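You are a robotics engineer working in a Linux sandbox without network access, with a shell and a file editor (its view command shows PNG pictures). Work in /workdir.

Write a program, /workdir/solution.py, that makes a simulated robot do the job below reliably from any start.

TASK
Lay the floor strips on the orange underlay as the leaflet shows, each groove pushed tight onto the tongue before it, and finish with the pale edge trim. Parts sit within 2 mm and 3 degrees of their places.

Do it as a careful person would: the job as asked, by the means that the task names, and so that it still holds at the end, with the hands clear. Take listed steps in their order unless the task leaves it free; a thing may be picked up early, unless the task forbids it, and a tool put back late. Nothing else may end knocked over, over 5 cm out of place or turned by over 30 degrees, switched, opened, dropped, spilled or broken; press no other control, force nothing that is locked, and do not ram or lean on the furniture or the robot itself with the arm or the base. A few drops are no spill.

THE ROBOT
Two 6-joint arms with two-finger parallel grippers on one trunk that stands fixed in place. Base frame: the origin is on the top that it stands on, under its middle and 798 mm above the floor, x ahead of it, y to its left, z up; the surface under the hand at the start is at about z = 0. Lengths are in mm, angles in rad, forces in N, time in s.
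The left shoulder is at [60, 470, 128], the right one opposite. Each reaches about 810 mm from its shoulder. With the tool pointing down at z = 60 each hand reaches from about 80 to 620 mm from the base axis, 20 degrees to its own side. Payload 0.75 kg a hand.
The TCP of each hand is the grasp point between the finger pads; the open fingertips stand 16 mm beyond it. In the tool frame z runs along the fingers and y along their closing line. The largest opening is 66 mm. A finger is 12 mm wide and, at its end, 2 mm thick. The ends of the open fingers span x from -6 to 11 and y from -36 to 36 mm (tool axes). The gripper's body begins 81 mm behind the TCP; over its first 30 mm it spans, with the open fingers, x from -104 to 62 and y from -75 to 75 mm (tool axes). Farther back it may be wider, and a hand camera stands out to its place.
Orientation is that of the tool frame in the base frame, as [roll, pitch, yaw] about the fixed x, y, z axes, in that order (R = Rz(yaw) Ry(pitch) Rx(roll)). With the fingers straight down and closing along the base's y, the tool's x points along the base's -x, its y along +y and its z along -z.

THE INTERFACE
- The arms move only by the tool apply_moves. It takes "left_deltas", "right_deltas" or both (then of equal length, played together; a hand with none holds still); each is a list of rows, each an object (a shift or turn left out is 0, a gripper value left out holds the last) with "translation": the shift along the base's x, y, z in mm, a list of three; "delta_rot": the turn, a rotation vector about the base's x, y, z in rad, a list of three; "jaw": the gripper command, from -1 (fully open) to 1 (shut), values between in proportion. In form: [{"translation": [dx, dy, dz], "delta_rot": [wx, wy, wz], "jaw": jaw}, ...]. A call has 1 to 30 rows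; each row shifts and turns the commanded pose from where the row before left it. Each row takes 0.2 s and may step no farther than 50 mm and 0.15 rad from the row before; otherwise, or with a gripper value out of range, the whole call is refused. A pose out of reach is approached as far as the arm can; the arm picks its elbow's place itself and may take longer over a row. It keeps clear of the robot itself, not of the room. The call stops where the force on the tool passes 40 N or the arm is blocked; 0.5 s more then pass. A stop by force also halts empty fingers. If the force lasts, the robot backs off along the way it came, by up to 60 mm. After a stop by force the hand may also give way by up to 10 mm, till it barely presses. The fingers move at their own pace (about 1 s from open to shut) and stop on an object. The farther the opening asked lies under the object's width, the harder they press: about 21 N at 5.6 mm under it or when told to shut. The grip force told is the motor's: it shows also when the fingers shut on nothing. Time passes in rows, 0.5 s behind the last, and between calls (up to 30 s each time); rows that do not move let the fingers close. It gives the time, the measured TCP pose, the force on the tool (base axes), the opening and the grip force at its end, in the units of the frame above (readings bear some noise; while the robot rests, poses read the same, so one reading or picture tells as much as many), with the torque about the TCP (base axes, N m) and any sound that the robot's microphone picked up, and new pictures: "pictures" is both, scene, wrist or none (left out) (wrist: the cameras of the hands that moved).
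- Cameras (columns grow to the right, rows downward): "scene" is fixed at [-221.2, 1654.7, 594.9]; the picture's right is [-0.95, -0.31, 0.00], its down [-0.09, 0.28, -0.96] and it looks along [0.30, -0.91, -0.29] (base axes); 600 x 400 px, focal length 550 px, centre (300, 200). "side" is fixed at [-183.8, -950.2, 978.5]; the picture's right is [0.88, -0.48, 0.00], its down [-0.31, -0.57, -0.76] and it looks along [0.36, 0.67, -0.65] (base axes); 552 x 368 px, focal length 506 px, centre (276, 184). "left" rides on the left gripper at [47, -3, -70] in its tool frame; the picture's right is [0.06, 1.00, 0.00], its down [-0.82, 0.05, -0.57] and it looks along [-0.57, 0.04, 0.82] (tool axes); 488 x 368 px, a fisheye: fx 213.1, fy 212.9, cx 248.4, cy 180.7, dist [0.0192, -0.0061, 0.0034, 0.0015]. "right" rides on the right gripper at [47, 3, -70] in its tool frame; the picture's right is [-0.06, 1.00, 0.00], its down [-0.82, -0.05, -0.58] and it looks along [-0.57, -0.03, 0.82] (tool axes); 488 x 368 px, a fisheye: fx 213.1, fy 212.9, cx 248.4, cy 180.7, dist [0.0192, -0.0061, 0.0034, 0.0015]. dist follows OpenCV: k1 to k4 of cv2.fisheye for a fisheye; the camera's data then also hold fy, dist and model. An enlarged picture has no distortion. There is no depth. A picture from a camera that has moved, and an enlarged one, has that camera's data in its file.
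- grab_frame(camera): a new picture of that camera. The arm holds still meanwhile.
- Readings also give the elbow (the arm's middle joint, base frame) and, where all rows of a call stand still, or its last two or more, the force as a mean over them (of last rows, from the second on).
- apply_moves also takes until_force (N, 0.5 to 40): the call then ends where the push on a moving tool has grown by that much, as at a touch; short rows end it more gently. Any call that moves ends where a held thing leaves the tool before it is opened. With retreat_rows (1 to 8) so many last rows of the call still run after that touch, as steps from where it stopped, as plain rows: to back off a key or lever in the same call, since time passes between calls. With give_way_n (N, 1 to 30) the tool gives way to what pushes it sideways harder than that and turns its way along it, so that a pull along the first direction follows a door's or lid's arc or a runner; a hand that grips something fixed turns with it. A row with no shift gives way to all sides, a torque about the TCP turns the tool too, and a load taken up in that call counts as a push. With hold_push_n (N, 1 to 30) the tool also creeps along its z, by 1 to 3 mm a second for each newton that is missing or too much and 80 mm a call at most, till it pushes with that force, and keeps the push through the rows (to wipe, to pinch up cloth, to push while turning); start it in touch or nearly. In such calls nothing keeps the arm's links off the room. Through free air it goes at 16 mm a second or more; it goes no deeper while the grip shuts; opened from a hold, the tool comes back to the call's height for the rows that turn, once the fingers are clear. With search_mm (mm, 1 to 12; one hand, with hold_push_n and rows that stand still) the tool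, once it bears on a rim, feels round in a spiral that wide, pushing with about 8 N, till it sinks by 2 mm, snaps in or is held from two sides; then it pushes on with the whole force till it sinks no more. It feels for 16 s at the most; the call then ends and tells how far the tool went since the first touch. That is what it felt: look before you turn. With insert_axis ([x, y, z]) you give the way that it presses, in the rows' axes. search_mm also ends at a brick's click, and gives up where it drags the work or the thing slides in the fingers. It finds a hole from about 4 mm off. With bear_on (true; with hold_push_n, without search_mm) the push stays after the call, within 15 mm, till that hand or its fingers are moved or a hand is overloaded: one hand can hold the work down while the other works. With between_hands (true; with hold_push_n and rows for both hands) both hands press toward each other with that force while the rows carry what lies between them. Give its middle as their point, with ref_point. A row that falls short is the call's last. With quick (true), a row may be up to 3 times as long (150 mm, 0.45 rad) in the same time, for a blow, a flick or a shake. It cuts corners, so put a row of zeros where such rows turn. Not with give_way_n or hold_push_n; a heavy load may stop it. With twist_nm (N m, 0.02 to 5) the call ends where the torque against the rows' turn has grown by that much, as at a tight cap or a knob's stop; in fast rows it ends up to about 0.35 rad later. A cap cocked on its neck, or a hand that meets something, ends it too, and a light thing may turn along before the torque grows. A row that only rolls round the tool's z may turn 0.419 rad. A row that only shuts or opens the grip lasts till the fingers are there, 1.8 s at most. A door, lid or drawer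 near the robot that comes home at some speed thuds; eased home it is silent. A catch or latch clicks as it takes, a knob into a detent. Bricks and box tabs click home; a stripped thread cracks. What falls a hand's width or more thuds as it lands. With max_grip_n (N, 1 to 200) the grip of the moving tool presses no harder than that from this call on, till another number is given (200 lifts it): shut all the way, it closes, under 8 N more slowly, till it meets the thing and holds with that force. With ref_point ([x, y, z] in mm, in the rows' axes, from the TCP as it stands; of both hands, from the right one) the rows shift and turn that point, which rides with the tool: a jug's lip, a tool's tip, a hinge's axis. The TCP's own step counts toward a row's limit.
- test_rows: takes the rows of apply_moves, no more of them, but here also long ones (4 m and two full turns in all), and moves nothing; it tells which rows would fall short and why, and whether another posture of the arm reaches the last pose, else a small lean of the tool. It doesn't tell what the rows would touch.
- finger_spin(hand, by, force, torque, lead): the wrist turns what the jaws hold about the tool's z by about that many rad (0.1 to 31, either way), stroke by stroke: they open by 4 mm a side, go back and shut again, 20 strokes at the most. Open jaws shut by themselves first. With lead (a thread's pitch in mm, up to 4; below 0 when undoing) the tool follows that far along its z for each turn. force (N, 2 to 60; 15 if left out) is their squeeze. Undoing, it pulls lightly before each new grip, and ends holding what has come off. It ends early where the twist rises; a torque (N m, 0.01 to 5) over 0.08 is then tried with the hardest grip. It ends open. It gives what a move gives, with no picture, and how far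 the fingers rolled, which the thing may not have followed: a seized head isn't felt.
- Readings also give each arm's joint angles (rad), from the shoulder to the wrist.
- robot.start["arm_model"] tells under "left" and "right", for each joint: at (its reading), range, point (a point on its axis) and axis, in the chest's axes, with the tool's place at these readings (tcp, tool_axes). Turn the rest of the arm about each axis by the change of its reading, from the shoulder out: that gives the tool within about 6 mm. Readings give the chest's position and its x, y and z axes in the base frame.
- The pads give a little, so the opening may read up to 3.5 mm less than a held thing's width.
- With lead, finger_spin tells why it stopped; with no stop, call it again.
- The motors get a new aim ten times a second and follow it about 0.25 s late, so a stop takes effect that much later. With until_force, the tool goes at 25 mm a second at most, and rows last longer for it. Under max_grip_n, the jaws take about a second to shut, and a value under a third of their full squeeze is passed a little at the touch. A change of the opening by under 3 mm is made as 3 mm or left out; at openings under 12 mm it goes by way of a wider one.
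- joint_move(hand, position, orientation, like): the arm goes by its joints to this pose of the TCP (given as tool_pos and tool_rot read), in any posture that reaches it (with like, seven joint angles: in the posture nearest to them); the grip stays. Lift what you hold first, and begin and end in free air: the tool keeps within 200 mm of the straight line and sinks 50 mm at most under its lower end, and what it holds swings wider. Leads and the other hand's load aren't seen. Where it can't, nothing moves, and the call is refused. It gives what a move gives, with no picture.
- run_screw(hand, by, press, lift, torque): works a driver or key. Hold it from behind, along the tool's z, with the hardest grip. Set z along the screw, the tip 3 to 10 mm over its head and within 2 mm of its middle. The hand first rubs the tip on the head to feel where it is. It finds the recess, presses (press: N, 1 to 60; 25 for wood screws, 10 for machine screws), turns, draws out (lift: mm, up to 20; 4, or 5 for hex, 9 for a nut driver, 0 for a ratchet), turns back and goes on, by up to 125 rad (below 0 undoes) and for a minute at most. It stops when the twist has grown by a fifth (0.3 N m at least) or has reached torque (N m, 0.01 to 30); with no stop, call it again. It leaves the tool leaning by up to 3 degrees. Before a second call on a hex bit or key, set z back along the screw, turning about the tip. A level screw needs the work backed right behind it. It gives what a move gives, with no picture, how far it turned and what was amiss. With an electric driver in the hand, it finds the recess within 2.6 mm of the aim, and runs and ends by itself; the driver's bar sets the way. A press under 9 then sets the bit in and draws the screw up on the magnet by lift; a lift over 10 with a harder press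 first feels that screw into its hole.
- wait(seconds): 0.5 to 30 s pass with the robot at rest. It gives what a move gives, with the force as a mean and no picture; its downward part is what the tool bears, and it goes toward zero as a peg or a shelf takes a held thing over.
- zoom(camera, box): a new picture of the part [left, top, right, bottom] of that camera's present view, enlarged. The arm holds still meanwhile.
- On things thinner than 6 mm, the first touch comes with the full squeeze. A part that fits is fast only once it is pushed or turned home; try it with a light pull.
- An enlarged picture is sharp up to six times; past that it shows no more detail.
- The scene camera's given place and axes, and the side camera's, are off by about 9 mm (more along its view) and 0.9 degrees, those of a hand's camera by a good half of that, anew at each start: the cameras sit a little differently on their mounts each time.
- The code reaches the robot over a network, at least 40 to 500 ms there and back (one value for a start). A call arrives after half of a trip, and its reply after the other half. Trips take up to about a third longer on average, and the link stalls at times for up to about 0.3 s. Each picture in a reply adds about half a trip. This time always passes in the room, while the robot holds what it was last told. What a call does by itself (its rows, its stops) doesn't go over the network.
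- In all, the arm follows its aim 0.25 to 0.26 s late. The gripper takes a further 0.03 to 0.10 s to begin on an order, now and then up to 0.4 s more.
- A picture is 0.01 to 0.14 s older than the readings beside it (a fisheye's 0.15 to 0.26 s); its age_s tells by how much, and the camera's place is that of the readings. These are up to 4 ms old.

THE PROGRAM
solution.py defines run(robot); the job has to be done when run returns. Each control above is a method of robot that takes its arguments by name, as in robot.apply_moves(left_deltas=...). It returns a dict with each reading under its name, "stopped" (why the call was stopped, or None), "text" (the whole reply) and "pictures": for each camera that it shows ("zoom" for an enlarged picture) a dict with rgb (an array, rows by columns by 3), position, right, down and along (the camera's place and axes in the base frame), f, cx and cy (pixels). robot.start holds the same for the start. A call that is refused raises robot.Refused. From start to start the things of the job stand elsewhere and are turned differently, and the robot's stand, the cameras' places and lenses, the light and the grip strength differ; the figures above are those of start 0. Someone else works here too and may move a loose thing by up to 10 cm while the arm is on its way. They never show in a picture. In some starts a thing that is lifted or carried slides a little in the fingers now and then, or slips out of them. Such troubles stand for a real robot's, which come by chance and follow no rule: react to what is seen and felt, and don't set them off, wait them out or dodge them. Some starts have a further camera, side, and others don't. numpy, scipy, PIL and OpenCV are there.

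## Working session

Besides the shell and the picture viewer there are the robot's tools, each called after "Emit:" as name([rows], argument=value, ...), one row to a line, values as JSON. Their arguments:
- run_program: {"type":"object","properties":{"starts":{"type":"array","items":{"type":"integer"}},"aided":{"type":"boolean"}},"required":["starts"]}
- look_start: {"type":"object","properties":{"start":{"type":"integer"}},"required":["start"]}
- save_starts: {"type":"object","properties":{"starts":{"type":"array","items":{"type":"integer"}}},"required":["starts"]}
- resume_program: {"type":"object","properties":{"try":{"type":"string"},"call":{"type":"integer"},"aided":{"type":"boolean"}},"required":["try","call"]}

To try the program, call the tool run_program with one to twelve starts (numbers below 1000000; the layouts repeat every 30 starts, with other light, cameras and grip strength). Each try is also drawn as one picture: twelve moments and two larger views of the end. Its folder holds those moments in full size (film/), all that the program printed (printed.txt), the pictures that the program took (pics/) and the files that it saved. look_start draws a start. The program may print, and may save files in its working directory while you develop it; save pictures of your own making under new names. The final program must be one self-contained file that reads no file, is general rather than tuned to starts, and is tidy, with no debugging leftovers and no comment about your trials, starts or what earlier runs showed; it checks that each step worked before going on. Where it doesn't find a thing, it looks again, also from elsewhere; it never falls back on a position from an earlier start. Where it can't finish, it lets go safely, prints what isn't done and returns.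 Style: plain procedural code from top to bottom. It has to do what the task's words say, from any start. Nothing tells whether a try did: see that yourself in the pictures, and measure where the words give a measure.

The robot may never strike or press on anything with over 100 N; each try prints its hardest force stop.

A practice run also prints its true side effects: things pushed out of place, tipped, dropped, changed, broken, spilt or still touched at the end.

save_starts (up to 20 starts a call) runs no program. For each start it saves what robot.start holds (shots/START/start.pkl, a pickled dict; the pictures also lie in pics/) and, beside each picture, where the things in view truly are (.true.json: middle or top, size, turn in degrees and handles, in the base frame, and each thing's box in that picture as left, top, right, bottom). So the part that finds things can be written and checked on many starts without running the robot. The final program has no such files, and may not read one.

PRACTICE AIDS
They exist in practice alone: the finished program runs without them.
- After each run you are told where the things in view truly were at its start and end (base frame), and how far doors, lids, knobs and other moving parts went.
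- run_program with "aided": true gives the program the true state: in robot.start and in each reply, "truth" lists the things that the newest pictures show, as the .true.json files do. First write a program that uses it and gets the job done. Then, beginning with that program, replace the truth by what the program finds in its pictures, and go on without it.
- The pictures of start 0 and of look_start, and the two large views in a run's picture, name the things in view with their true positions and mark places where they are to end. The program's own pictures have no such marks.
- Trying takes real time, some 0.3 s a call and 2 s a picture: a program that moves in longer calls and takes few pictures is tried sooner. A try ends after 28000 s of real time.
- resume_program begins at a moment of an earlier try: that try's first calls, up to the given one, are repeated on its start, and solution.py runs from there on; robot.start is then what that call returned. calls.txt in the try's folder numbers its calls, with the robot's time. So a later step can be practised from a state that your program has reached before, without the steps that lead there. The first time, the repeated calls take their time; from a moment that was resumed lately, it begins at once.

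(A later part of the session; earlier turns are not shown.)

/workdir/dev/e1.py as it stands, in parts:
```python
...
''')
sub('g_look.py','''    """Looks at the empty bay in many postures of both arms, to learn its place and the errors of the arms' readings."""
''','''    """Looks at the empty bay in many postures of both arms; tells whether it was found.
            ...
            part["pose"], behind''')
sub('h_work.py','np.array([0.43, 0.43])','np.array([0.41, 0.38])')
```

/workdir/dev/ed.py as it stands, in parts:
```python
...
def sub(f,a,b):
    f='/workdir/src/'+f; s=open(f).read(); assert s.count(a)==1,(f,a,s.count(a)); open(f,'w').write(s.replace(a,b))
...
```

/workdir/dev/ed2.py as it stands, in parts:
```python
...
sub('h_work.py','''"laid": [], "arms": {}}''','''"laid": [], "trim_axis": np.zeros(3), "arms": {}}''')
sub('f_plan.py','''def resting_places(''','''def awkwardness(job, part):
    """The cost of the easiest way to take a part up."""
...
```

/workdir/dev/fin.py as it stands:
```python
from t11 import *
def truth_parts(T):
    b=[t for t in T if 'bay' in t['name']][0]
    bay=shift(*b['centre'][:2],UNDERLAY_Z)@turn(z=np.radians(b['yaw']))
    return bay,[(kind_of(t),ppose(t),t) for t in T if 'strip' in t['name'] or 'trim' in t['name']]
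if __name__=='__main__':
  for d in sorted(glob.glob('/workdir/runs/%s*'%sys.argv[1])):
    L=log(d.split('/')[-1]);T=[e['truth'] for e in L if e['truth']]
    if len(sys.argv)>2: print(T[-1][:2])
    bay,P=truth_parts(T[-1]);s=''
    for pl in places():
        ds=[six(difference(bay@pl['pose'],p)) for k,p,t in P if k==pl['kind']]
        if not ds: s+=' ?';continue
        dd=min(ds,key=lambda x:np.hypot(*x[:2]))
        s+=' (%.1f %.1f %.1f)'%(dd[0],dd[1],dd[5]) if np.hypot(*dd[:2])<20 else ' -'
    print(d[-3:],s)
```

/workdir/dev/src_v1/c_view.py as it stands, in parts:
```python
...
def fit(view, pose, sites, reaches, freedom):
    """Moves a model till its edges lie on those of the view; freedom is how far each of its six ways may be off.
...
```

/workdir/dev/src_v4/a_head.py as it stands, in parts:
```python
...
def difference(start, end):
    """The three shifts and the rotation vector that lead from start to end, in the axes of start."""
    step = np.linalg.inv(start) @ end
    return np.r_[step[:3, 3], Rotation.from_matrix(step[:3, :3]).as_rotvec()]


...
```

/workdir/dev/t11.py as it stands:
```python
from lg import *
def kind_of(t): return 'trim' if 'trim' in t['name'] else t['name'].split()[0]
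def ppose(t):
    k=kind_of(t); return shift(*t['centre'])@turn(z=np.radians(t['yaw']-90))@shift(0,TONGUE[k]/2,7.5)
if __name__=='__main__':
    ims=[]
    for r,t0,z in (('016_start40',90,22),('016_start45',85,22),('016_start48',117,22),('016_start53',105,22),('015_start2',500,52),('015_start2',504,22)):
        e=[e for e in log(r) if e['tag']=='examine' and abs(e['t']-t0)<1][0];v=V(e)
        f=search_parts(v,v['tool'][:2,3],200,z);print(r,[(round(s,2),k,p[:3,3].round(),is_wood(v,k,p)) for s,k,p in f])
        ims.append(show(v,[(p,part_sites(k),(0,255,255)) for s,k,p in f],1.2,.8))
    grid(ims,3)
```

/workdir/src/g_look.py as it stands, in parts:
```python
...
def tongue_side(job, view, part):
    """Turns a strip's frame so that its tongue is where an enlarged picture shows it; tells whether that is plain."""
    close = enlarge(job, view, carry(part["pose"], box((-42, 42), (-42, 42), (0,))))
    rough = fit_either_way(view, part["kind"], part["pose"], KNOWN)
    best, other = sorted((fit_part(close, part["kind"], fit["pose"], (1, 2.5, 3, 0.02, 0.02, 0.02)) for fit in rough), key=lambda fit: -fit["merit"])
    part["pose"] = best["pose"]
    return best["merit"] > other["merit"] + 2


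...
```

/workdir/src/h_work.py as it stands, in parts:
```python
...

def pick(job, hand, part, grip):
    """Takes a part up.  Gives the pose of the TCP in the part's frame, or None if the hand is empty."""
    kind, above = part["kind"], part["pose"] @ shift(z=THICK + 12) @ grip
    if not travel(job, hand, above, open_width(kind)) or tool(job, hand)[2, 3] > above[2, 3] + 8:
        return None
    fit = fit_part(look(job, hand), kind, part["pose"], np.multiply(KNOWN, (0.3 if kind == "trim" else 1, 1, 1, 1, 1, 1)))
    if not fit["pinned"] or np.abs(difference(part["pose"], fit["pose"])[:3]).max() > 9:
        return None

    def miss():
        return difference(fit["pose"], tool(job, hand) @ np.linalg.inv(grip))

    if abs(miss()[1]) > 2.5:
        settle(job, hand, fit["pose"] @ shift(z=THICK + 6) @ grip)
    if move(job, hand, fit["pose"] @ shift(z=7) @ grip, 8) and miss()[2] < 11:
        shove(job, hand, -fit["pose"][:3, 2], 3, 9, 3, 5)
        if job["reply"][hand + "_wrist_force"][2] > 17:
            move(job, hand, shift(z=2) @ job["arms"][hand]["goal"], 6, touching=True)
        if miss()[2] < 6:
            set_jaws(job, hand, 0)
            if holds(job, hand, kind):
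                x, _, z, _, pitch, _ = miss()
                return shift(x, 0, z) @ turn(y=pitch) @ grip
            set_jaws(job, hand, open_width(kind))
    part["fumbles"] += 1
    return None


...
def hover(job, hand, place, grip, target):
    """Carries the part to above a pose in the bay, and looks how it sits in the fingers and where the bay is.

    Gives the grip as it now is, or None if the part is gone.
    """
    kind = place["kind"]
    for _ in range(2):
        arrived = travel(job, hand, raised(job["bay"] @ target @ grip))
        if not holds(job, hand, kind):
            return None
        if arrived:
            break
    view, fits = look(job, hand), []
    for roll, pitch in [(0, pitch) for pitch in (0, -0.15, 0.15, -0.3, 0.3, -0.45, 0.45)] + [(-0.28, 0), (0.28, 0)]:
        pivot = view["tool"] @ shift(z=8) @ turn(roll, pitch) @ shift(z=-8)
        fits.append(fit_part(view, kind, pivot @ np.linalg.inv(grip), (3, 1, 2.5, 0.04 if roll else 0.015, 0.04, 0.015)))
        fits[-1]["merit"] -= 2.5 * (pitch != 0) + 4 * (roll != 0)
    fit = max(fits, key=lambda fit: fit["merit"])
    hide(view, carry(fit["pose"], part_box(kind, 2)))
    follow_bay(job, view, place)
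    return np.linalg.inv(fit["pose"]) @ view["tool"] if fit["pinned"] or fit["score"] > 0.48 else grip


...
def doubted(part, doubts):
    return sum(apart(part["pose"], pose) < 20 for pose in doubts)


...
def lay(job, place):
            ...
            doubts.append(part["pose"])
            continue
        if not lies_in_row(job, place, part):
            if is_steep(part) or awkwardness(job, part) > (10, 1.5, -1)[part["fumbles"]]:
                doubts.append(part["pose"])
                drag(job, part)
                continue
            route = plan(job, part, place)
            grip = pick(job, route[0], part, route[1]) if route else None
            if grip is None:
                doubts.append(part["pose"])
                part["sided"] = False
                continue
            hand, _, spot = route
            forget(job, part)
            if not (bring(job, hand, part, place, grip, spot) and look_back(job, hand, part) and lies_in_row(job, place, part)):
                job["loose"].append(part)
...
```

```bash
cd /workdir/dev; cat > g7.py <<'E'
from fin import *
P=[]
for d in sorted(glob.glob('/workdir/runs/02[45]*')):
    L=log(d.split('/')[-1])
    for i,e in enumerate(L):
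        if e['tag']=='zoom' and len(e['fits'])==4:
            a,b=sorted(e['fits'][2:],key=lambda f:-f['merit'])
            P.append((a['merit'],b['merit'],a['score'],a['pinned'],a['kind'],d[-12:],i,difference(a['guess'],a['pose'])[:3]))
P.sort(key=lambda p:p[0])
for p in P[:14]: print('%.1f %.1f %.2f'%p[:3],*p[3:])
print(len(P));P.sort(key=lambda p:p[0]-p[1])
for p in P[:14]: print('%.1f %.1f %.2f'%p[:3],*p[3:])
E
python3 -W ignore g7.py; cd ..; sed -n '/^t29[0-9].*insert/,/^t3[3-9][0-9] lay/p' runs/025_start233/out.txt | grep -v "      \. [lr]" | cut -c1-150 | head -40;  sed -n '/^t8[0-9][0-9] lay.*short .105.0 -65/,/END/p' runs/025_start233/out.txt | grep -v "      \. [lr]" | cut -c1-150 | head -50
```

```text
9.4 5.9 0.47 True long 025_start327 25 [ 0.82 10.18  0.13]
11.0 10.6 0.41 True short 024_start251 256 [ 1.55  0.52 -2.14]
11.2 10.2 0.49 True short 024_start251 113 [-0.51  0.85  0.3 ]
11.5 11.2 0.44 True short 024_start251 108 [-0.39 -1.71  1.67]
11.8 9.8 0.39 True short 025_start327 87 [-0.18 -0.13  0.14]
12.4 11.8 0.24 False short 025_start251 45 [-0.15  0.38  0.31]
13.0 11.3 0.49 True short 024_start251 106 [-0.63 -2.61  2.4 ]
13.0 12.9 0.66 True short 025_start251 43 [-0.32  1.51 -0.23]
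13.2 11.3 0.44 True short 024_start251 111 [-0.5  -1.15  1.79]
15.7 14.2 0.70 True short 025_start311 31 [-0.19  0.22  0.24]
15.9 11.6 0.32 True short 025_start251 47 [-0.89  0.23 -1.01]
16.2 11.4 0.63 True short 024_start263 71 [-0.1   0.02  0.81]
18.7 17.0 0.79 True short 024_start251 159 [-2.25 -0.39 -4.35]
18.9 15.1 0.72 True short 024_start233 72 [ 0.04 -0.08  0.74]
263
13.0 12.9 0.66 True short 025_start251 43 [-0.32  1.51 -0.23]
11.5 11.2 0.44 True short 024_start251 108 [-0.39 -1.71  1.67]
11.0 10.6 0.41 True short 024_start251 256 [ 1.55  0.52 -2.14]
12.4 11.8 0.24 False short 025_start251 45 [-0.15  0.38  0.31]
11.2 10.2 0.49 True short 024_start251 113 [-0.51  0.85  0.3 ]
15.7 14.2 0.70 True short 025_start311 31 [-0.19  0.22  0.24]
19.0 17.4 0.75 True short 025_start233 40 [ -0.59   0.74 -10.7 ]
13.0 11.3 0.49 True short 024_start251 106 [-0.63 -2.61  2.4 ]
18.7 17.0 0.79 True short 024_start251 159 [-2.25 -0.39 -4.35]
13.2 11.3 0.44 True short 024_start251 111 [-0.5  -1.15  1.79]
11.8 9.8 0.39 True short 025_start327 87 [-0.18 -0.13  0.14]
22.7 19.3 0.81 True short 024_start206 64 [-0.88  0.09 -2.28]
9.4 5.9 0.47 True long 025_start327 25 [ 0.82 10.18  0.13]
23.0 19.4 0.81 True short 025_start207 43 [0.24 0.25 0.13]
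t804 lay {short [105.0 -65.5 15.0 y0]} -> True #532 v89 cpu4
t842  survey right -> None #541 v93 cpu32
t842    loose l0.58(303,171,28) s0.50(189,-410,37)
t857       . bay [ 0.6  1.4 -0.1] True
t891  survey left -> None #552 v98 cpu32
t891    loose t0.81(373,171,23) t0.81(366,198,46) s0.50(189,-410,37)
t902       . bay [-0.1  0.3 -0.2] True
t926    tumbled 0.45(377,170,28 t6) 0.27(194,219,25 t16) 0.23(363,141,37 t9) 0.15(378,100,37 t4)
t926   trace_tumbled {trim [366.6 198.7 46.9 y180] s0.81} False -> False #566 v105 cpu7
t947  examine {trim [366.6 198.7 46.9 y180] s0.81} -> False #570 v107 cpu25
t947    LOST [366.6 198.7  39.4] tilt 0  awk 0 | true [365.0, 175.0, 17.0] y-180 tilt 0
t958       . bay [ 0.7 -0.7  0. ] True
t971       . fit [ 0.6 -1.2 -2.6  0.1  0.2 -0.3] s0.52 m19.7 True
t971       . fit [ 0.  -0.8 -0.1  0.1  0.1  0.2] s0.51 m22.0 True
t974       . fit [-0.2  0.3 -1.9  1.4 -0.  -0. ] s0.53 m23.2 True
t974       . fit [-0.   1.5 -1.7  0.1 -0.1  0.1] s0.53 m32.7 True
t974   groove_side {trim [372.8 170.7 26.8 y180] s1.00} -> True #580 v113 cpu0
t974   is_upside_down { } {trim [372.8 170.7 26.8 y180] s1.00} -> False #580 v113 cpu0
t974  examine {trim [374.0 170.6 28.3 y-0] s0.87} -> True #580 v113 cpu2
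t974  plan {trim [372.8 170.7 26.8 y180] s1.00} {trim [0.0 -102.0 15.0 y0]} -> (left [-0.0 0.0 2.0 y180] None) #580 v113 cpu0
t979       . fit [-0.1 -0.3 -1.  -0.3 -0.   0. ] s0.58 m33.0 True
t986  pick left {trim [372.8 170.7 26.8 y180] s1.00} [-0.0 0.0 2.0 y180] -> [0.3 0.0 -0.8 y180] #590 v114 cpu0
t990       . fit [-0.1  0.8 -1.1  0.1 -0.3 -0.3] s0.57 m22.4 True
t990       . fit [ 0.2  0.7 -1.  -0.1  8.3 -0.3] s0.57 m17.8 True
t990       . fit [-0.2  0.7 -0.9  0.4 -8.7 -0.2] s0.57 m19.5 True
t990       . fit [ 0.4  0.8 -0.7  0.3 16.7 -0.3] s0.58 m16.3 True
t990       . fit [  0.2   0.7  -0.7  -0.2 -17.4  -0.3] s0.27 m13.2 True
t990       . fit [ 0.8  1.1  1.1  0.1 -0.3 -4.6] s0.20 m-1.4 False
t990       . fit [  1.7   0.6  -0.1   0.2 -24.5  -0.3] s0.25 m10.1 True
t990       . fit [-0.7  3.1  1.4 -1.1 -0.4 -0.2] s0.56 m19.2 True
t990       . fit [-0.2 -0.9  0.3  0.8  0.2 -0.3] s0.54 m19.7 True
t990       . bay [-0.  0. -0.] False
t990   hover left {trim [0.0 -102.0 15.0 y0]} [0.3 0.0 -0.8 y180] [6.0 -120.0 22.5 y0] -> [0.4 -0.8 0.3 y-180] #593 v115 cpu0
t999   insert left {trim [0.0 -102.0 15.0 y0]} [0.4 -0.8 0.3 y-180] -> True #601 v115 cpu0
t1002  bring left {trim [372.8 170.7 26.8 y180] s1.00} {trim [0.0 -102.0 15.0 y0]} [0.3 0.0 -0.8 y180] None -> True #603 v115 cpu0
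t1003       . fit [ 1.7  1.1  1.4 -0.2 -0.6 -0.2] s0.58 m33.2 True
t1003  look_back left {trim [366.4 92.3 47.0 y-171] s1.00} -> True #605 v116 cpu0
t1014   push {trim [0.0 -102.0 15.0 y0]} 0.00 16.91 1 -> None #614 v116 cpu0
t1020    widest_gap {trim [0.0 -102.0 15.0 y0]} 75 -> (0.13 106.67 { }) #619 v118 cpu0
t1020       . bay [-1.   0.3 -0. ] True
t1020       . fit [ 0.8 -1.6  0.1 -0.1 -0.2 -0.1] s0.54 m21.7 True
t1020       . fit [ 0.2  7.3  0.  -0.1 -0.2 -0. ] s0.53 m19.9 True
t1020       . fit [ 0.2  5.9  0.   0.2 -0.2  0.1] s0.21 m5.6 False
t1020   seam_gap {trim [0.0 -102.0 15.0 y0]} {trim [364.9 91.0 48.4 y-171] s1.00} -> (0.13 106.67) #619 v118 cpu0
t1020  push_home {trim [0.0 -102.0 15.0 y0]} {trim [364.9 91.0 48.4 y-171] s1.00} -> 0.13 #619 v118 cpu0
t1020 lay {trim [0.0 -102.0 15.0 y0]} -> True #619 v118 cpu92
t1031  widest_gap {trim [0.0 78.0 15.0 y0]} -> (0.18 -125.00 { }) #624 v120 cpu0
t1035  widest_gap {trim [0.0 33.0 15.0 y0]} -> (0.22 -51.67 { }) #628 v122 cpu0
t1039  widest_gap {trim [0.0 -12.0 15.0 y0]} -> (0.21 -125.00 { }) #632 v124 cpu0
t1043  widest_gap {trim [0.0 -57.0 15.0 y0]} -> (0.17 88.33 { }) #636 v126 cpu0
```

```bash
cd /workdir/dev; cat > e2.py <<'E'
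from ed import *
sub('g_look.py','return best["merit"] > other["merit"] + 2','return best["merit"] > max(other["merit"] + 2, 10)')
sub('h_work.py','+ 4 * (roll != 0)','+ 6 * (roll != 0)')
sub('h_work.py','''def pick(job, hand, part, grip):
    """Takes a part up.  Gives the pose of the TCP in the part's frame, or None if the hand is empty."""
''','''def pick(job, hand, part, grip, least):
    """Takes a part up if it still shows in its place with that least score.

    Gives the pose of the TCP in the part's frame, or None if the hand is empty.
    """
''')
sub('h_work.py','''    if not fit["pinned"] or np.abs(difference(part''','''    if not fit["pinned"] or fit["score"] < least or np.abs(difference(part''')
sub('h_work.py','pick(job, route[0], part, route[1]) if','pick(job, route[0], part, route[1], 0.15 if doubted(part, doubts) else 0.35) if')
E
python3 e2.py; ./build.sh dev/hook_log.py dev/hook_stress.py
```

```text
1709 solution.py
```

Emit:
run_program(starts=[330,332,334,338,341,343], aided=true)

```text
start 330: the program ran to its end; ended at 241 s after 155 calls; force stops 0; side effects: none; picture: runs/026_start330/film.png
truly, at the start (base frame, mm): sample bay middle [318.0, 24.0, 36.0], turned -82.0 degrees; long floor strip middle [290.0, -193.0, 17.0], turned -92.0 degrees; long floor strip middle [290.0, -273.0, 17.0], turned -89.0 degrees; short floor strip middle [298.0, 507.0, 8.0], turned 92.0 degrees; long floor strip middle [290.0, -353.0, 17.0], turned -89.0 degrees; short floor strip middle [304.0, 321.0, 17.0], turned 117.0 degrees; long floor strip middle [460.0, -193.0, 17.0], turned -89.0 degrees; long floor strip middle [460.0, -273.0, 17.0], turned -92.0 degrees; short floor strip middle [463.0, 335.0, 17.0], turned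 -3.0 degrees; long floor strip middle [457.0, -396.0, 17.0], turned 38.0 degrees; short floor strip middle [418.0, 433.0, 17.0], turned 87.0 degrees; pale edge trim middle [365.0, 225.0, 17.0], turned -90.0 degrees; grey work board middle [495.0, 20.0, 5.0], turned -90.0 degrees; leaflet middle [684.0, 20.0, 142.0], turned -90.0 degrees
truly, at the end (base frame, mm): sample bay middle [318.0, 24.0, 36.0], turned -82.0 degrees; long floor strip middle [289.0, -195.0, 17.0], turned -92.0 degrees; long floor strip middle [290.0, -273.0, 17.0], turned -89.0 degrees; short floor strip middle [298.0, 507.0, 8.0], turned 92.0 degrees; long floor strip middle [290.0, -353.0, 17.0], turned -89.0 degrees; short floor strip middle [304.0, 321.0, 17.0], turned 117.0 degrees; long floor strip middle [374.0, 103.0, 40.0], turned 8.0 degrees; long floor strip middle [386.0, -165.0, 25.0], turned -96.0 degrees; short floor strip middle [463.0, 335.0, 17.0], turned -3.0 degrees; long floor strip middle [457.0, -396.0, 17.0], turned 38.0 degrees; short floor strip middle [418.0, 433.0, 17.0], turned 87.0 degrees; pale edge trim middle [365.0, 225.0, 17.0], turned -90.0 degrees; grey work board middle [495.0, 20.0, 5.0], turned -90.0 degrees; leaflet middle [684.0, 20.0, 142.0], turned -90.0 degrees
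line 1550, in lay
    drag(job, part)
    ~~~~^^^^^^^^^^^
  File "solution.py", line 1625, in g
    r = f(*a, **k); DEV['stack'].pop()
  File "solution.py", line 1330, in drag
    route = plan_drag(job, part)
  File "solution.py", line 1625, in g
    r = f(*a, **k); DEV['stack'].pop()
  File "solution.py", line 933, in plan_drag
    options += [(cost + 2 * bumps + 2 * effort + 20 * lean ** 2, (hand, touch, way))] * (effort < 8)
               ~~~~~~~~~~~~~~~~~~~~~~~~~~~~~~~~~~~~~~~~~~~~~~~~~~~~~~~~~~~~~~~~~~~~~~~^~~~~~~~~~~~~~
TypeError: can't multiply sequence by non-int of type 'numpy.bool'

start 332: the program ran to its end; ended at 1577 s after 1031 calls; force stops 0; side effects: none; picture: runs/026_start332/film.png
truly, at the start (base frame, mm): sample bay middle [350.0, -30.0, 36.0], turned -90.0 degrees; long floor strip middle [290.0, -243.0, 17.0], turned -92.0 degrees; long floor strip middle [290.0, -323.0, 17.0], turned -89.0 degrees; short floor strip middle [326.0, 257.0, 17.0], turned 56.0 degrees; long floor strip middle [278.0, -462.0, 16.0], turned 5.0 degrees; short floor strip middle [470.0, 248.0, 17.0], turned -70.0 degrees; long floor strip middle [460.0, -243.0, 17.0], turned -89.0 degrees; long floor strip middle [460.0, -323.0, 17.0], turned -92.0 degrees; short floor strip middle [446.0, 424.0, 13.0], turned 105.0 degrees; long floor strip middle [528.0, -472.0, 14.0], turned -97.0 degrees; short floor strip middle [285.0, 390.0, 17.0], turned -38.0 degrees; pale edge trim middle [365.0, 175.0, 17.0], turned -90.0 degrees; grey work board middle [495.0, -30.0, 5.0], turned -90.0 degrees; leaflet middle [684.0, -30.0, 142.0], turned -90.0 degrees
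truly, at the end (base frame, mm): sample bay middle [351.0, -30.0, 36.0], turned -90.0 degrees; long floor strip middle [329.0, 41.0, 40.0], turned 0.0 degrees; long floor strip middle [374.0, -28.0, 40.0], turned 0.0 degrees; short floor strip middle [374.0, 76.0, 40.0], turned 0.0 degrees; long floor strip middle [329.0, -99.0, 40.0], turned 0.0 degrees; short floor strip middle [284.0, 76.0, 40.0], turned 0.0 degrees; long floor strip middle [419.0, 41.0, 40.0], turned 0.0 degrees; long floor strip middle [419.0, -98.0, 40.0], turned 0.0 degrees; short floor strip middle [374.0, -133.0, 40.0], turned 0.0 degrees; long floor strip middle [284.0, -29.0, 40.0], turned 0.0 degrees; short floor strip middle [284.0, -134.0, 40.0], turned 0.0 degrees; pale edge trim middle [250.0, -30.0, 40.0], turned 0.0 degrees

start 334: the program ran to its end; ended at 399 s after 260 calls; force stops 0; side effects: none; picture: runs/026_start334/film.png
truly, at the start (base frame, mm): sample bay middle [375.0, -10.0, 36.0], turned -5.0 degrees; long floor strip middle [290.0, -243.0, 17.0], turned -92.0 degrees; long floor strip middle [290.0, -323.0, 17.0], turned -89.0 degrees; short floor strip middle [295.0, 257.0, 17.0], turned -92.0 degrees; long floor strip middle [292.0, -463.0, 16.0], turned 171.0 degrees; short floor strip middle [478.0, 392.0, 17.0], turned -27.0 degrees; long floor strip middle [460.0, -243.0, 17.0], turned -89.0 degrees; long floor strip middle [460.0, -323.0, 17.0], turned -92.0 degrees; short floor strip middle [493.0, 243.0, 17.0], turned 58.0 degrees; long floor strip middle [485.0, -470.0, 15.0], turned 47.0 degrees; short floor strip middle [371.0, 434.0, 9.0], turned 116.0 degrees; pale edge trim middle [365.0, 175.0, 17.0], turned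 -90.0 degrees; grey work board middle [495.0, -30.0, 5.0], turned -90.0 degrees; leaflet middle [684.0, -30.0, 142.0], turned -90.0 degrees
truly, at the end (base frame, mm): sample bay middle [375.0, -9.0, 36.0], turned -5.0 degrees; long floor strip middle [290.0, -243.0, 17.0], turned -92.0 degrees; long floor strip middle [290.0, -323.0, 17.0], turned -89.0 degrees; short floor strip middle [295.0, 257.0, 17.0], turned -92.0 degrees; long floor strip middle [292.0, -463.0, 16.0], turned 171.0 degrees; short floor strip middle [478.0, 392.0, 17.0], turned -27.0 degrees; long floor strip middle [309.0, 63.0, 40.0], turned 85.0 degrees; long floor strip middle [449.0, 52.0, 40.0], turned 85.0 degrees; short floor strip middle [375.0, 150.0, 44.0], turned -5.0 degrees; long floor strip middle [485.0, -470.0, 15.0], turned 47.0 degrees; short floor strip middle [371.0, 434.0, 9.0], turned 116.0 degrees; pale edge trim middle [365.0, 175.0, 17.0], turned -90.0 degrees; grey work board middle [495.0, -30.0, 5.0], turned -90.0 degrees; leaflet middle [684.0, -30.0, 142.0], turned -90.0 degrees
line 1550, in lay
    drag(job, part)
    ~~~~^^^^^^^^^^^
  File "solution.py", line 1625, in g
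    r = f(*a, **k); DEV['stack'].pop()
  File "solution.py", line 1330, in drag
    route = plan_drag(job, part)
  File "solution.py", line 1625, in g
    r = f(*a, **k); DEV['stack'].pop()
  File "solution.py", line 933, in plan_drag
    options += [(cost + 2 * bumps + 2 * effort + 20 * lean ** 2, (hand, touch, way))] * (effort < 8)
               ~~~~~~~~~~~~~~~~~~~~~~~~~~~~~~~~~~~~~~~~~~~~~~~~~~~~~~~~~~~~~~~~~~~~~~~^~~~~~~~~~~~~~
TypeError: can't multiply sequence by non-int of type 'numpy.bool'

start 338: the program ran to its end; ended at 622 s after 316 calls; force stops 0; side effects: none; picture: runs/026_start338/film.png
truly, at the start (base frame, mm): sample bay middle [285.0, -24.0, 36.0], turned -5.0 degrees; long floor strip middle [290.0, -243.0, 17.0], turned -92.0 degrees; long floor strip middle [290.0, -323.0, 17.0], turned -89.0 degrees; short floor strip middle [295.0, 257.0, 17.0], turned -92.0 degrees; long floor strip middle [286.0, -454.0, 17.0], turned 152.0 degrees; short floor strip middle [337.0, 416.0, 13.0], turned -100.0 degrees; long floor strip middle [460.0, -243.0, 17.0], turned -89.0 degrees; long floor strip middle [460.0, -323.0, 17.0], turned -92.0 degrees; short floor strip middle [436.0, 252.0, 17.0], turned 176.0 degrees; long floor strip middle [516.0, -456.0, 17.0], turned -138.0 degrees; short floor strip middle [519.0, 245.0, 17.0], turned -136.0 degrees; pale edge trim middle [365.0, 175.0, 17.0], turned -90.0 degrees; grey work board middle [495.0, -30.0, 5.0], turned -90.0 degrees; leaflet middle [684.0, -30.0, 142.0], turned -90.0 degrees
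truly, at the end (base frame, mm): sample bay middle [285.0, -23.0, 36.0], turned -5.0 degrees; long floor strip middle [446.0, -181.0, 30.0], turned 107.0 degrees; long floor strip middle [220.0, 50.0, 40.0], turned 85.0 degrees; short floor strip middle [295.0, 257.0, 17.0], turned -92.0 degrees; long floor strip middle [286.0, -454.0, 17.0], turned 152.0 degrees; short floor strip middle [337.0, 416.0, 13.0], turned -100.0 degrees; long floor strip middle [360.0, 38.0, 40.0], turned 85.0 degrees; long floor strip middle [193.0, -185.0, 16.0], turned 84.0 degrees; short floor strip middle [436.0, 252.0, 17.0], turned 176.0 degrees; long floor strip middle [516.0, -456.0, 17.0], turned -138.0 degrees; short floor strip middle [182.0, 8.0, 40.0], turned 85.0 degrees; pale edge trim middle [365.0, 175.0, 17.0], turned -90.0 degrees; grey work board middle [495.0, -30.0, 5.0], turned -90.0 degrees; leaflet middle [684.0, -30.0, 142.0], turned -90.0 degrees
line 1550, in lay
    drag(job, part)
    ~~~~^^^^^^^^^^^
  File "solution.py", line 1625, in g
    r = f(*a, **k); DEV['stack'].pop()
  File "solution.py", line 1330, in drag
    route = plan_drag(job, part)
  File "solution.py", line 1625, in g
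    r = f(*a, **k); DEV['stack'].pop()
  File "solution.py", line 933, in plan_drag
    options += [(cost + 2 * bumps + 2 * effort + 20 * lean ** 2, (hand, touch, way))] * (effort < 8)
               ~~~~~~~~~~~~~~~~~~~~~~~~~~~~~~~~~~~~~~~~~~~~~~~~~~~~~~~~~~~~~~~~~~~~~~~^~~~~~~~~~~~~~
TypeError: can't multiply sequence by non-int of type 'numpy.bool'

start 341: the program ran to its end; ended at 342 s after 167 calls; force stops 0; side effects: none; picture: runs/026_start341/film.png
truly, at the start (base frame, mm): sample bay middle [291.0, -36.0, 36.0], turned 4.0 degrees; long floor strip middle [290.0, -243.0, 17.0], turned -92.0 degrees; long floor strip middle [290.0, -323.0, 17.0], turned -88.0 degrees; short floor strip middle [295.0, 282.0, 17.0], turned -92.0 degrees; long floor strip middle [335.0, -462.0, 16.0], turned -162.0 degrees; short floor strip middle [435.0, 423.0, 13.0], turned -172.0 degrees; long floor strip middle [460.0, -243.0, 17.0], turned -88.0 degrees; long floor strip middle [460.0, -323.0, 17.0], turned -92.0 degrees; short floor strip middle [322.0, 414.0, 13.0], turned -101.0 degrees; long floor strip middle [478.0, -418.0, 17.0], turned 99.0 degrees; short floor strip middle [468.0, 288.0, 17.0], turned 150.0 degrees; pale edge trim middle [365.0, 175.0, 17.0], turned -90.0 degrees; grey work board middle [495.0, -30.0, 5.0], turned -90.0 degrees; leaflet middle [684.0, -30.0, 142.0], turned -90.0 degrees
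truly, at the end (base frame, mm): sample bay middle [291.0, -36.0, 36.0], turned 4.0 degrees; long floor strip middle [418.0, -187.0, 25.0], turned 93.0 degrees; long floor strip middle [290.0, -323.0, 17.0], turned -88.0 degrees; short floor strip middle [295.0, 282.0, 17.0], turned -92.0 degrees; long floor strip middle [335.0, -462.0, 16.0], turned -162.0 degrees; short floor strip middle [435.0, 423.0, 13.0], turned -172.0 degrees; long floor strip middle [460.0, -242.0, 17.0], turned -88.0 degrees; long floor strip middle [218.0, 26.0, 40.0], turned 94.0 degrees; short floor strip middle [322.0, 414.0, 13.0], turned -101.0 degrees; long floor strip middle [478.0, -418.0, 17.0], turned 99.0 degrees; short floor strip middle [468.0, 288.0, 17.0], turned 150.0 degrees; pale edge trim middle [365.0, 175.0, 17.0], turned -90.0 degrees; grey work board middle [495.0, -30.0, 5.0], turned -90.0 degrees; leaflet middle [684.0, -30.0, 142.0], turned -90.0 degrees
line 1550, in lay
    drag(job, part)
    ~~~~^^^^^^^^^^^
  File "solution.py", line 1625, in g
    r = f(*a, **k); DEV['stack'].pop()
  File "solution.py", line 1330, in drag
    route = plan_drag(job, part)
  File "solution.py", line 1625, in g
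    r = f(*a, **k); DEV['stack'].pop()
  File "solution.py", line 933, in plan_drag
    options += [(cost + 2 * bumps + 2 * effort + 20 * lean ** 2, (hand, touch, way))] * (effort < 8)
               ~~~~~~~~~~~~~~~~~~~~~~~~~~~~~~~~~~~~~~~~~~~~~~~~~~~~~~~~~~~~~~~~~~~~~~~^~~~~~~~~~~~~~
TypeError: can't multiply sequence by non-int of type 'numpy.bool'

start 343: the program ran to its end; ended at 1468 s after 888 calls; force stops 0; side effects: none; picture: runs/026_start343/film.png
truly, at the start (base frame, mm): sample bay middle [350.0, -30.0, 36.0], turned -90.0 degrees; long floor strip middle [290.0, -243.0, 17.0], turned -92.0 degrees; long floor strip middle [290.0, -323.0, 17.0], turned -89.0 degrees; short floor strip middle [295.0, 257.0, 17.0], turned -92.0 degrees; long floor strip middle [290.0, -403.0, 17.0], turned -89.0 degrees; short floor strip middle [284.0, 358.0, 17.0], turned 118.0 degrees; long floor strip middle [460.0, -243.0, 17.0], turned -89.0 degrees; long floor strip middle [460.0, -323.0, 17.0], turned -92.0 degrees; short floor strip middle [405.0, 257.0, 17.0], turned -89.0 degrees; long floor strip middle [490.0, -467.0, 15.0], turned 68.0 degrees; short floor strip middle [449.0, 353.0, 17.0], turned 177.0 degrees; pale edge trim middle [432.0, 160.0, 17.0], turned -92.0 degrees; grey work board middle [495.0, -30.0, 5.0], turned -90.0 degrees; leaflet middle [684.0, -30.0, 142.0], turned -90.0 degrees
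truly, at the end (base frame, mm): sample bay middle [351.0, -29.0, 36.0], turned -90.0 degrees; long floor strip middle [329.0, 42.0, 40.0], turned 0.0 degrees; long floor strip middle [374.0, -28.0, 40.0], turned 0.0 degrees; short floor strip middle [374.0, -133.0, 40.0], turned 0.0 degrees; long floor strip middle [329.0, -98.0, 40.0], turned 0.0 degrees; short floor strip middle [374.0, 77.0, 40.0], turned 0.0 degrees; long floor strip middle [419.0, -98.0, 40.0], turned 0.0 degrees; long floor strip middle [419.0, 42.0, 40.0], turned 0.0 degrees; short floor strip middle [284.0, -133.0, 40.0], turned 0.0 degrees; long floor strip middle [284.0, -28.0, 40.0], turned 0.0 degrees; short floor strip middle [284.0, 77.0, 40.0], turned 0.0 degrees; pale edge trim middle [250.0, -28.0, 40.0], turned 0.0 degrees
```

```bash
cd /workdir/dev; cat > e3.py <<'E'
from ed import *
sub('f_plan.py','''            options += [(cost + 2 * bumps + 2 * effort + 20 * lean ** 2, (hand, touch, way))] * (effort < 8)
''','''            if effort < 8:
                options.append((cost + 2 * bumps + 2 * effort + 20 * lean ** 2, (hand, touch, way)))
''')
E
python3 e3.py; grep -n "\] \* " ../src/*.py | cut -c1-200; ./build.sh dev/hook_log.py dev/hook_stress.py; cd ..; for s in 332 343; do echo == $s;  grep -E "EVENT|FOUND|LOST|turn_over|  drag|plan_drag|STOP|pick .*None|insert.*False|hover.*None|seam_gap.*None|look_back.*False" runs/026_start$s/out.txt | cut -c1-160; done
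```

```text
../src/b_move.py:110:        lead = way * friction - sag + arm["lead"][0] * (1 - way) / 2 + arm["lead"][1] * (1 + way) / 2
../src/b_move.py:119:        rows += [{}] * int(max(abs(width - opening(job, hand)) / 13 - len(rows), 0))
../src/b_move.py:121:    if not play(job, hand, rows + [{}] * (not touching)):
../src/c_view.py:13:    return np.stack([lens["cx"] - 0.5 + lens["f"] * x * scale,
../src/c_view.py:25:    outline = project(view, corners[:, None] * share + corners[None] * (1 - share)).reshape(-1, 2)
../src/c_view.py:71:    normal = along[:, ::-1] * [-1, 1] / np.maximum(np.linalg.norm(along, axis=1, keepdims=True), 1e-9)
../src/c_view.py:75:    lines = pixels[:, None] + np.linspace(-0.8, 0.8, 5)[:, None] * along[:, None]
../src/c_view.py:76:    probes = lines[:, :, None] + (np.arange(count) - count // 2)[:, None] * (step * normal)[:, None, None]
../src/d_bay.py:25:    return np.array(inner + outer), np.array([ORANGE] * len(inner) + [BRIGHT] * len(outer))
../src/d_bay.py:126:    spread = np.tile(np.r_[[0.03] * 6, [3.5] * 3, [0.008] * 3], 2)
../src/d_bay.py:130:        errors = dict(zip(HANDS, (values[:24] * spread).reshape(2, 12)))
../src/d_bay.py:137:    for hand, errors in zip(HANDS, (values[:24] * spread).reshape(2, 12)):
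../src/e_part.py:27:                sides += [-1 if down else side] * (len(sites) - len(sides))
../src/e_part.py:83:    pixels, centre = project(view, grid + (*middle[:2], z)), [(len(grid) - 1) / 2] * 2
../src/f_plan.py:123:        ways = [side * 40 * pose[:3, 2] * (1, 1, 0) / np.linalg.norm(pose[:2, 2]) for side in (1, -1)]
../src/f_plan.py:129:    top = carry(pose, (0, 0, -THICK / 2)) + pose[:3, axis] * np.sign(pose[2, axis]) * (LENGTH[kind], WIDTH[kind], THICK)[axis] / 2
../src/h_work.py:57:    offering = shift(330, 0, 175) @ turn(x=-SIDE[hand] * np.pi / 2) @ DOWN @ turn(y=grip[2, 0] / 2)
../src/h_work.py:171:        job["trim_axis"] = pose[:3, 0] * (-1 if part["flipped"] else 1)
1710 solution.py
== 332
t176 EVENT drop long [0 0] [ 120.6 -116.4]
t215    FOUND [ 232.2 -150.3   44.2] tilt 10  awk 0 | true [230.0, -148.0, 43.0] y-171 tilt 12
t279 EVENT drop short [-1.  0.] [-145.5  -77. ]
t319    FOUND [272.6  96.8  43.8] tilt 10  awk 0 | true [269.0, 95.0, 45.0] y-21 tilt 10
t385 EVENT drop long [-1.  0.] [119.9  18.1]
t421    FOUND [ 360.1 -155.9   47.6] tilt 6 flipped awk 0 | true [357.0, -154.0, 46.0] y-87 tilt 175
t465   turn_over right {long [360.0 -155.1 55.0 y-88] s1.00} [29.1 -2.5 -1.1 y180] -> (left [3.9 -2.5 2.0 y-0]) #296 v63 cpu0
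t550    FOUND [451.1 424.4  10.6] tilt 9  awk 0 | true [446.0, 424.0, 13.0] y15 tilt 9
t568 EVENT drop short [-1.2  0. ] [-173.5  -75.1]
t626    FOUND [264.2 151.3  40.8] tilt 15  awk 0 | true [258.0, 151.0, 41.0] y-86 tilt 15
t717 EVENT drop long [1.2 0. ] [144.1 141.8]
t754    FOUND [ 503.4 -140.9   56.2] tilt 31  awk 0 | true [505.0, -140.0, 55.0] y0 tilt 35
t851 EVENT drop long [0 0] [166.4 -43.4]
t894    FOUND [ 307.4 -247.4   18.6] tilt 0 flipped awk 0 | true [307.0, -248.0, 17.0] y3 tilt 180
t933   turn_over right {long [307.4 -247.3 26.1 y3] s1.00} [-29.9 -2.5 -0.7 y180] -> (left [-3.2 -2.5 2.0 y-0]) #599 v121 cpu0
t1017 EVENT drop short [0 0] [-89.9 -46.4]
t1057    FOUND [299.   58.4  50. ] tilt 24  awk 0 | true [298.0, 59.0, 50.0] y90 tilt 27
t1124 EVENT drop long [1.1 0. ] [157.5  35.8]
t1159    FOUND [ 409.5 -204.    43. ] tilt 19  awk 0 | true [407.0, -201.0, 42.0] y-98 tilt 21
t1226 EVENT drop short [0 0] [-165.3   40.5]
t1231    STOP stopped in row 13 (left hand): the held thing left the tool; the commanded pose is now the measured one [] [348.7 248.9 107.3 y146] op 0.0
t1289    LOST [395.4 134.5  32.5] tilt 0  awk 0 | true [374.0, 76.0, 40.0] y-90 tilt 0
t1300    FOUND [349.7 321.2  15.5] tilt 0 flipped awk 0 | true [344.0, 319.0, 17.0] y-21 tilt 180
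t1338   turn_over left {short [349.7 321.1 23.0 y-23] s1.00} [-11.0 -2.5 0.3 y180] -> (right [-22.1 -2.5 2.0 y-0]) #860 v178 cpu0
t1367  pick right {short [353.5 -30.5 61.9 y-1] s1.00} [-0.0 -2.5 2.0 y180] 0.35 -> None #875 v183 cpu0
t1444 EVENT drop trim [-1.3  0. ] [-155.1  -74.1]
t1490    FOUND [301.3 147.   47.7] tilt 13  awk 0 | true [297.0, 148.0, 46.0] y-57 tilt 14
== 343
t127 EVENT drop long [0 0] [166.4 -43.8]
t165    FOUND [ 310.6 -197.2   46.2] tilt 12  awk 0 | true [311.0, -197.0, 45.0] y-251 tilt 11
t248 EVENT drop long [-1.  0.] [ 144.1 -150.3]
t290    FOUND [ 172.7 -174.6   13.3] tilt 6  awk 0 | true [170.0, -175.0, 13.0] y-78 tilt 9
t362 EVENT drop short [0 0] [ -15.3 -120.5]
t401    FOUND [229.4 -13.1  42.1] tilt 2  awk 0 | true [230.0, -17.0, 40.0] y-11 tilt 0
t482 EVENT drop long [0 0] [20.8  4.7]
t518    FOUND [353.7 -51.4  49.2] tilt 8  awk 0 | true [355.0, -52.0, 49.0] y-181 tilt 8
t592 EVENT drop short [0 0] [-63.8 126.3]
t631    FOUND [456.   40.2  66.7] tilt 16  awk 0 | true [458.0, 34.0, 66.0] y0 tilt 20
t706 EVENT drop long [0 0] [152.9  15.1]
t739    FOUND [ 368.5 -227.    17.2] tilt 1 flipped awk 0 | true [367.0, -233.0, 17.0] y-1 tilt 180
t782   turn_over right {long [368.5 -226.9 24.7 y-0] s1.00} [-29.9 -2.5 -1.0 y180] -> (left [-3.1 -2.5 2.0 y-0]) #461 v99 cpu0
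t938 EVENT drop short [0 0] [ -71.4 -139.8]
t1005    FOUND [185.9  18.8  23.7] tilt 29  awk 0 | true [189.0, 19.0, 24.0] y-187 tilt 30
t1072 EVENT drop long [0 0] [ -6.5 -75.5]
t1108    FOUND [273.2 -21.6  50.4] tilt 9  awk 0 | true [275.0, -26.0, 49.0] y-7 tilt 10
t1180 EVENT drop short [0 0] [ -57.1 -182.3]
t1224    FOUND [161.3  29.3  11.5] tilt 5  awk 0 | true [167.0, 32.0, 13.0] y-196 tilt 8
t1312 EVENT drop trim [0 0] [-25.6 -90. ]
t1364    FOUND [247.5   5.1  52.4] tilt 17  awk 0 | true [249.0, 2.0, 50.0] y-170 tilt 18
```

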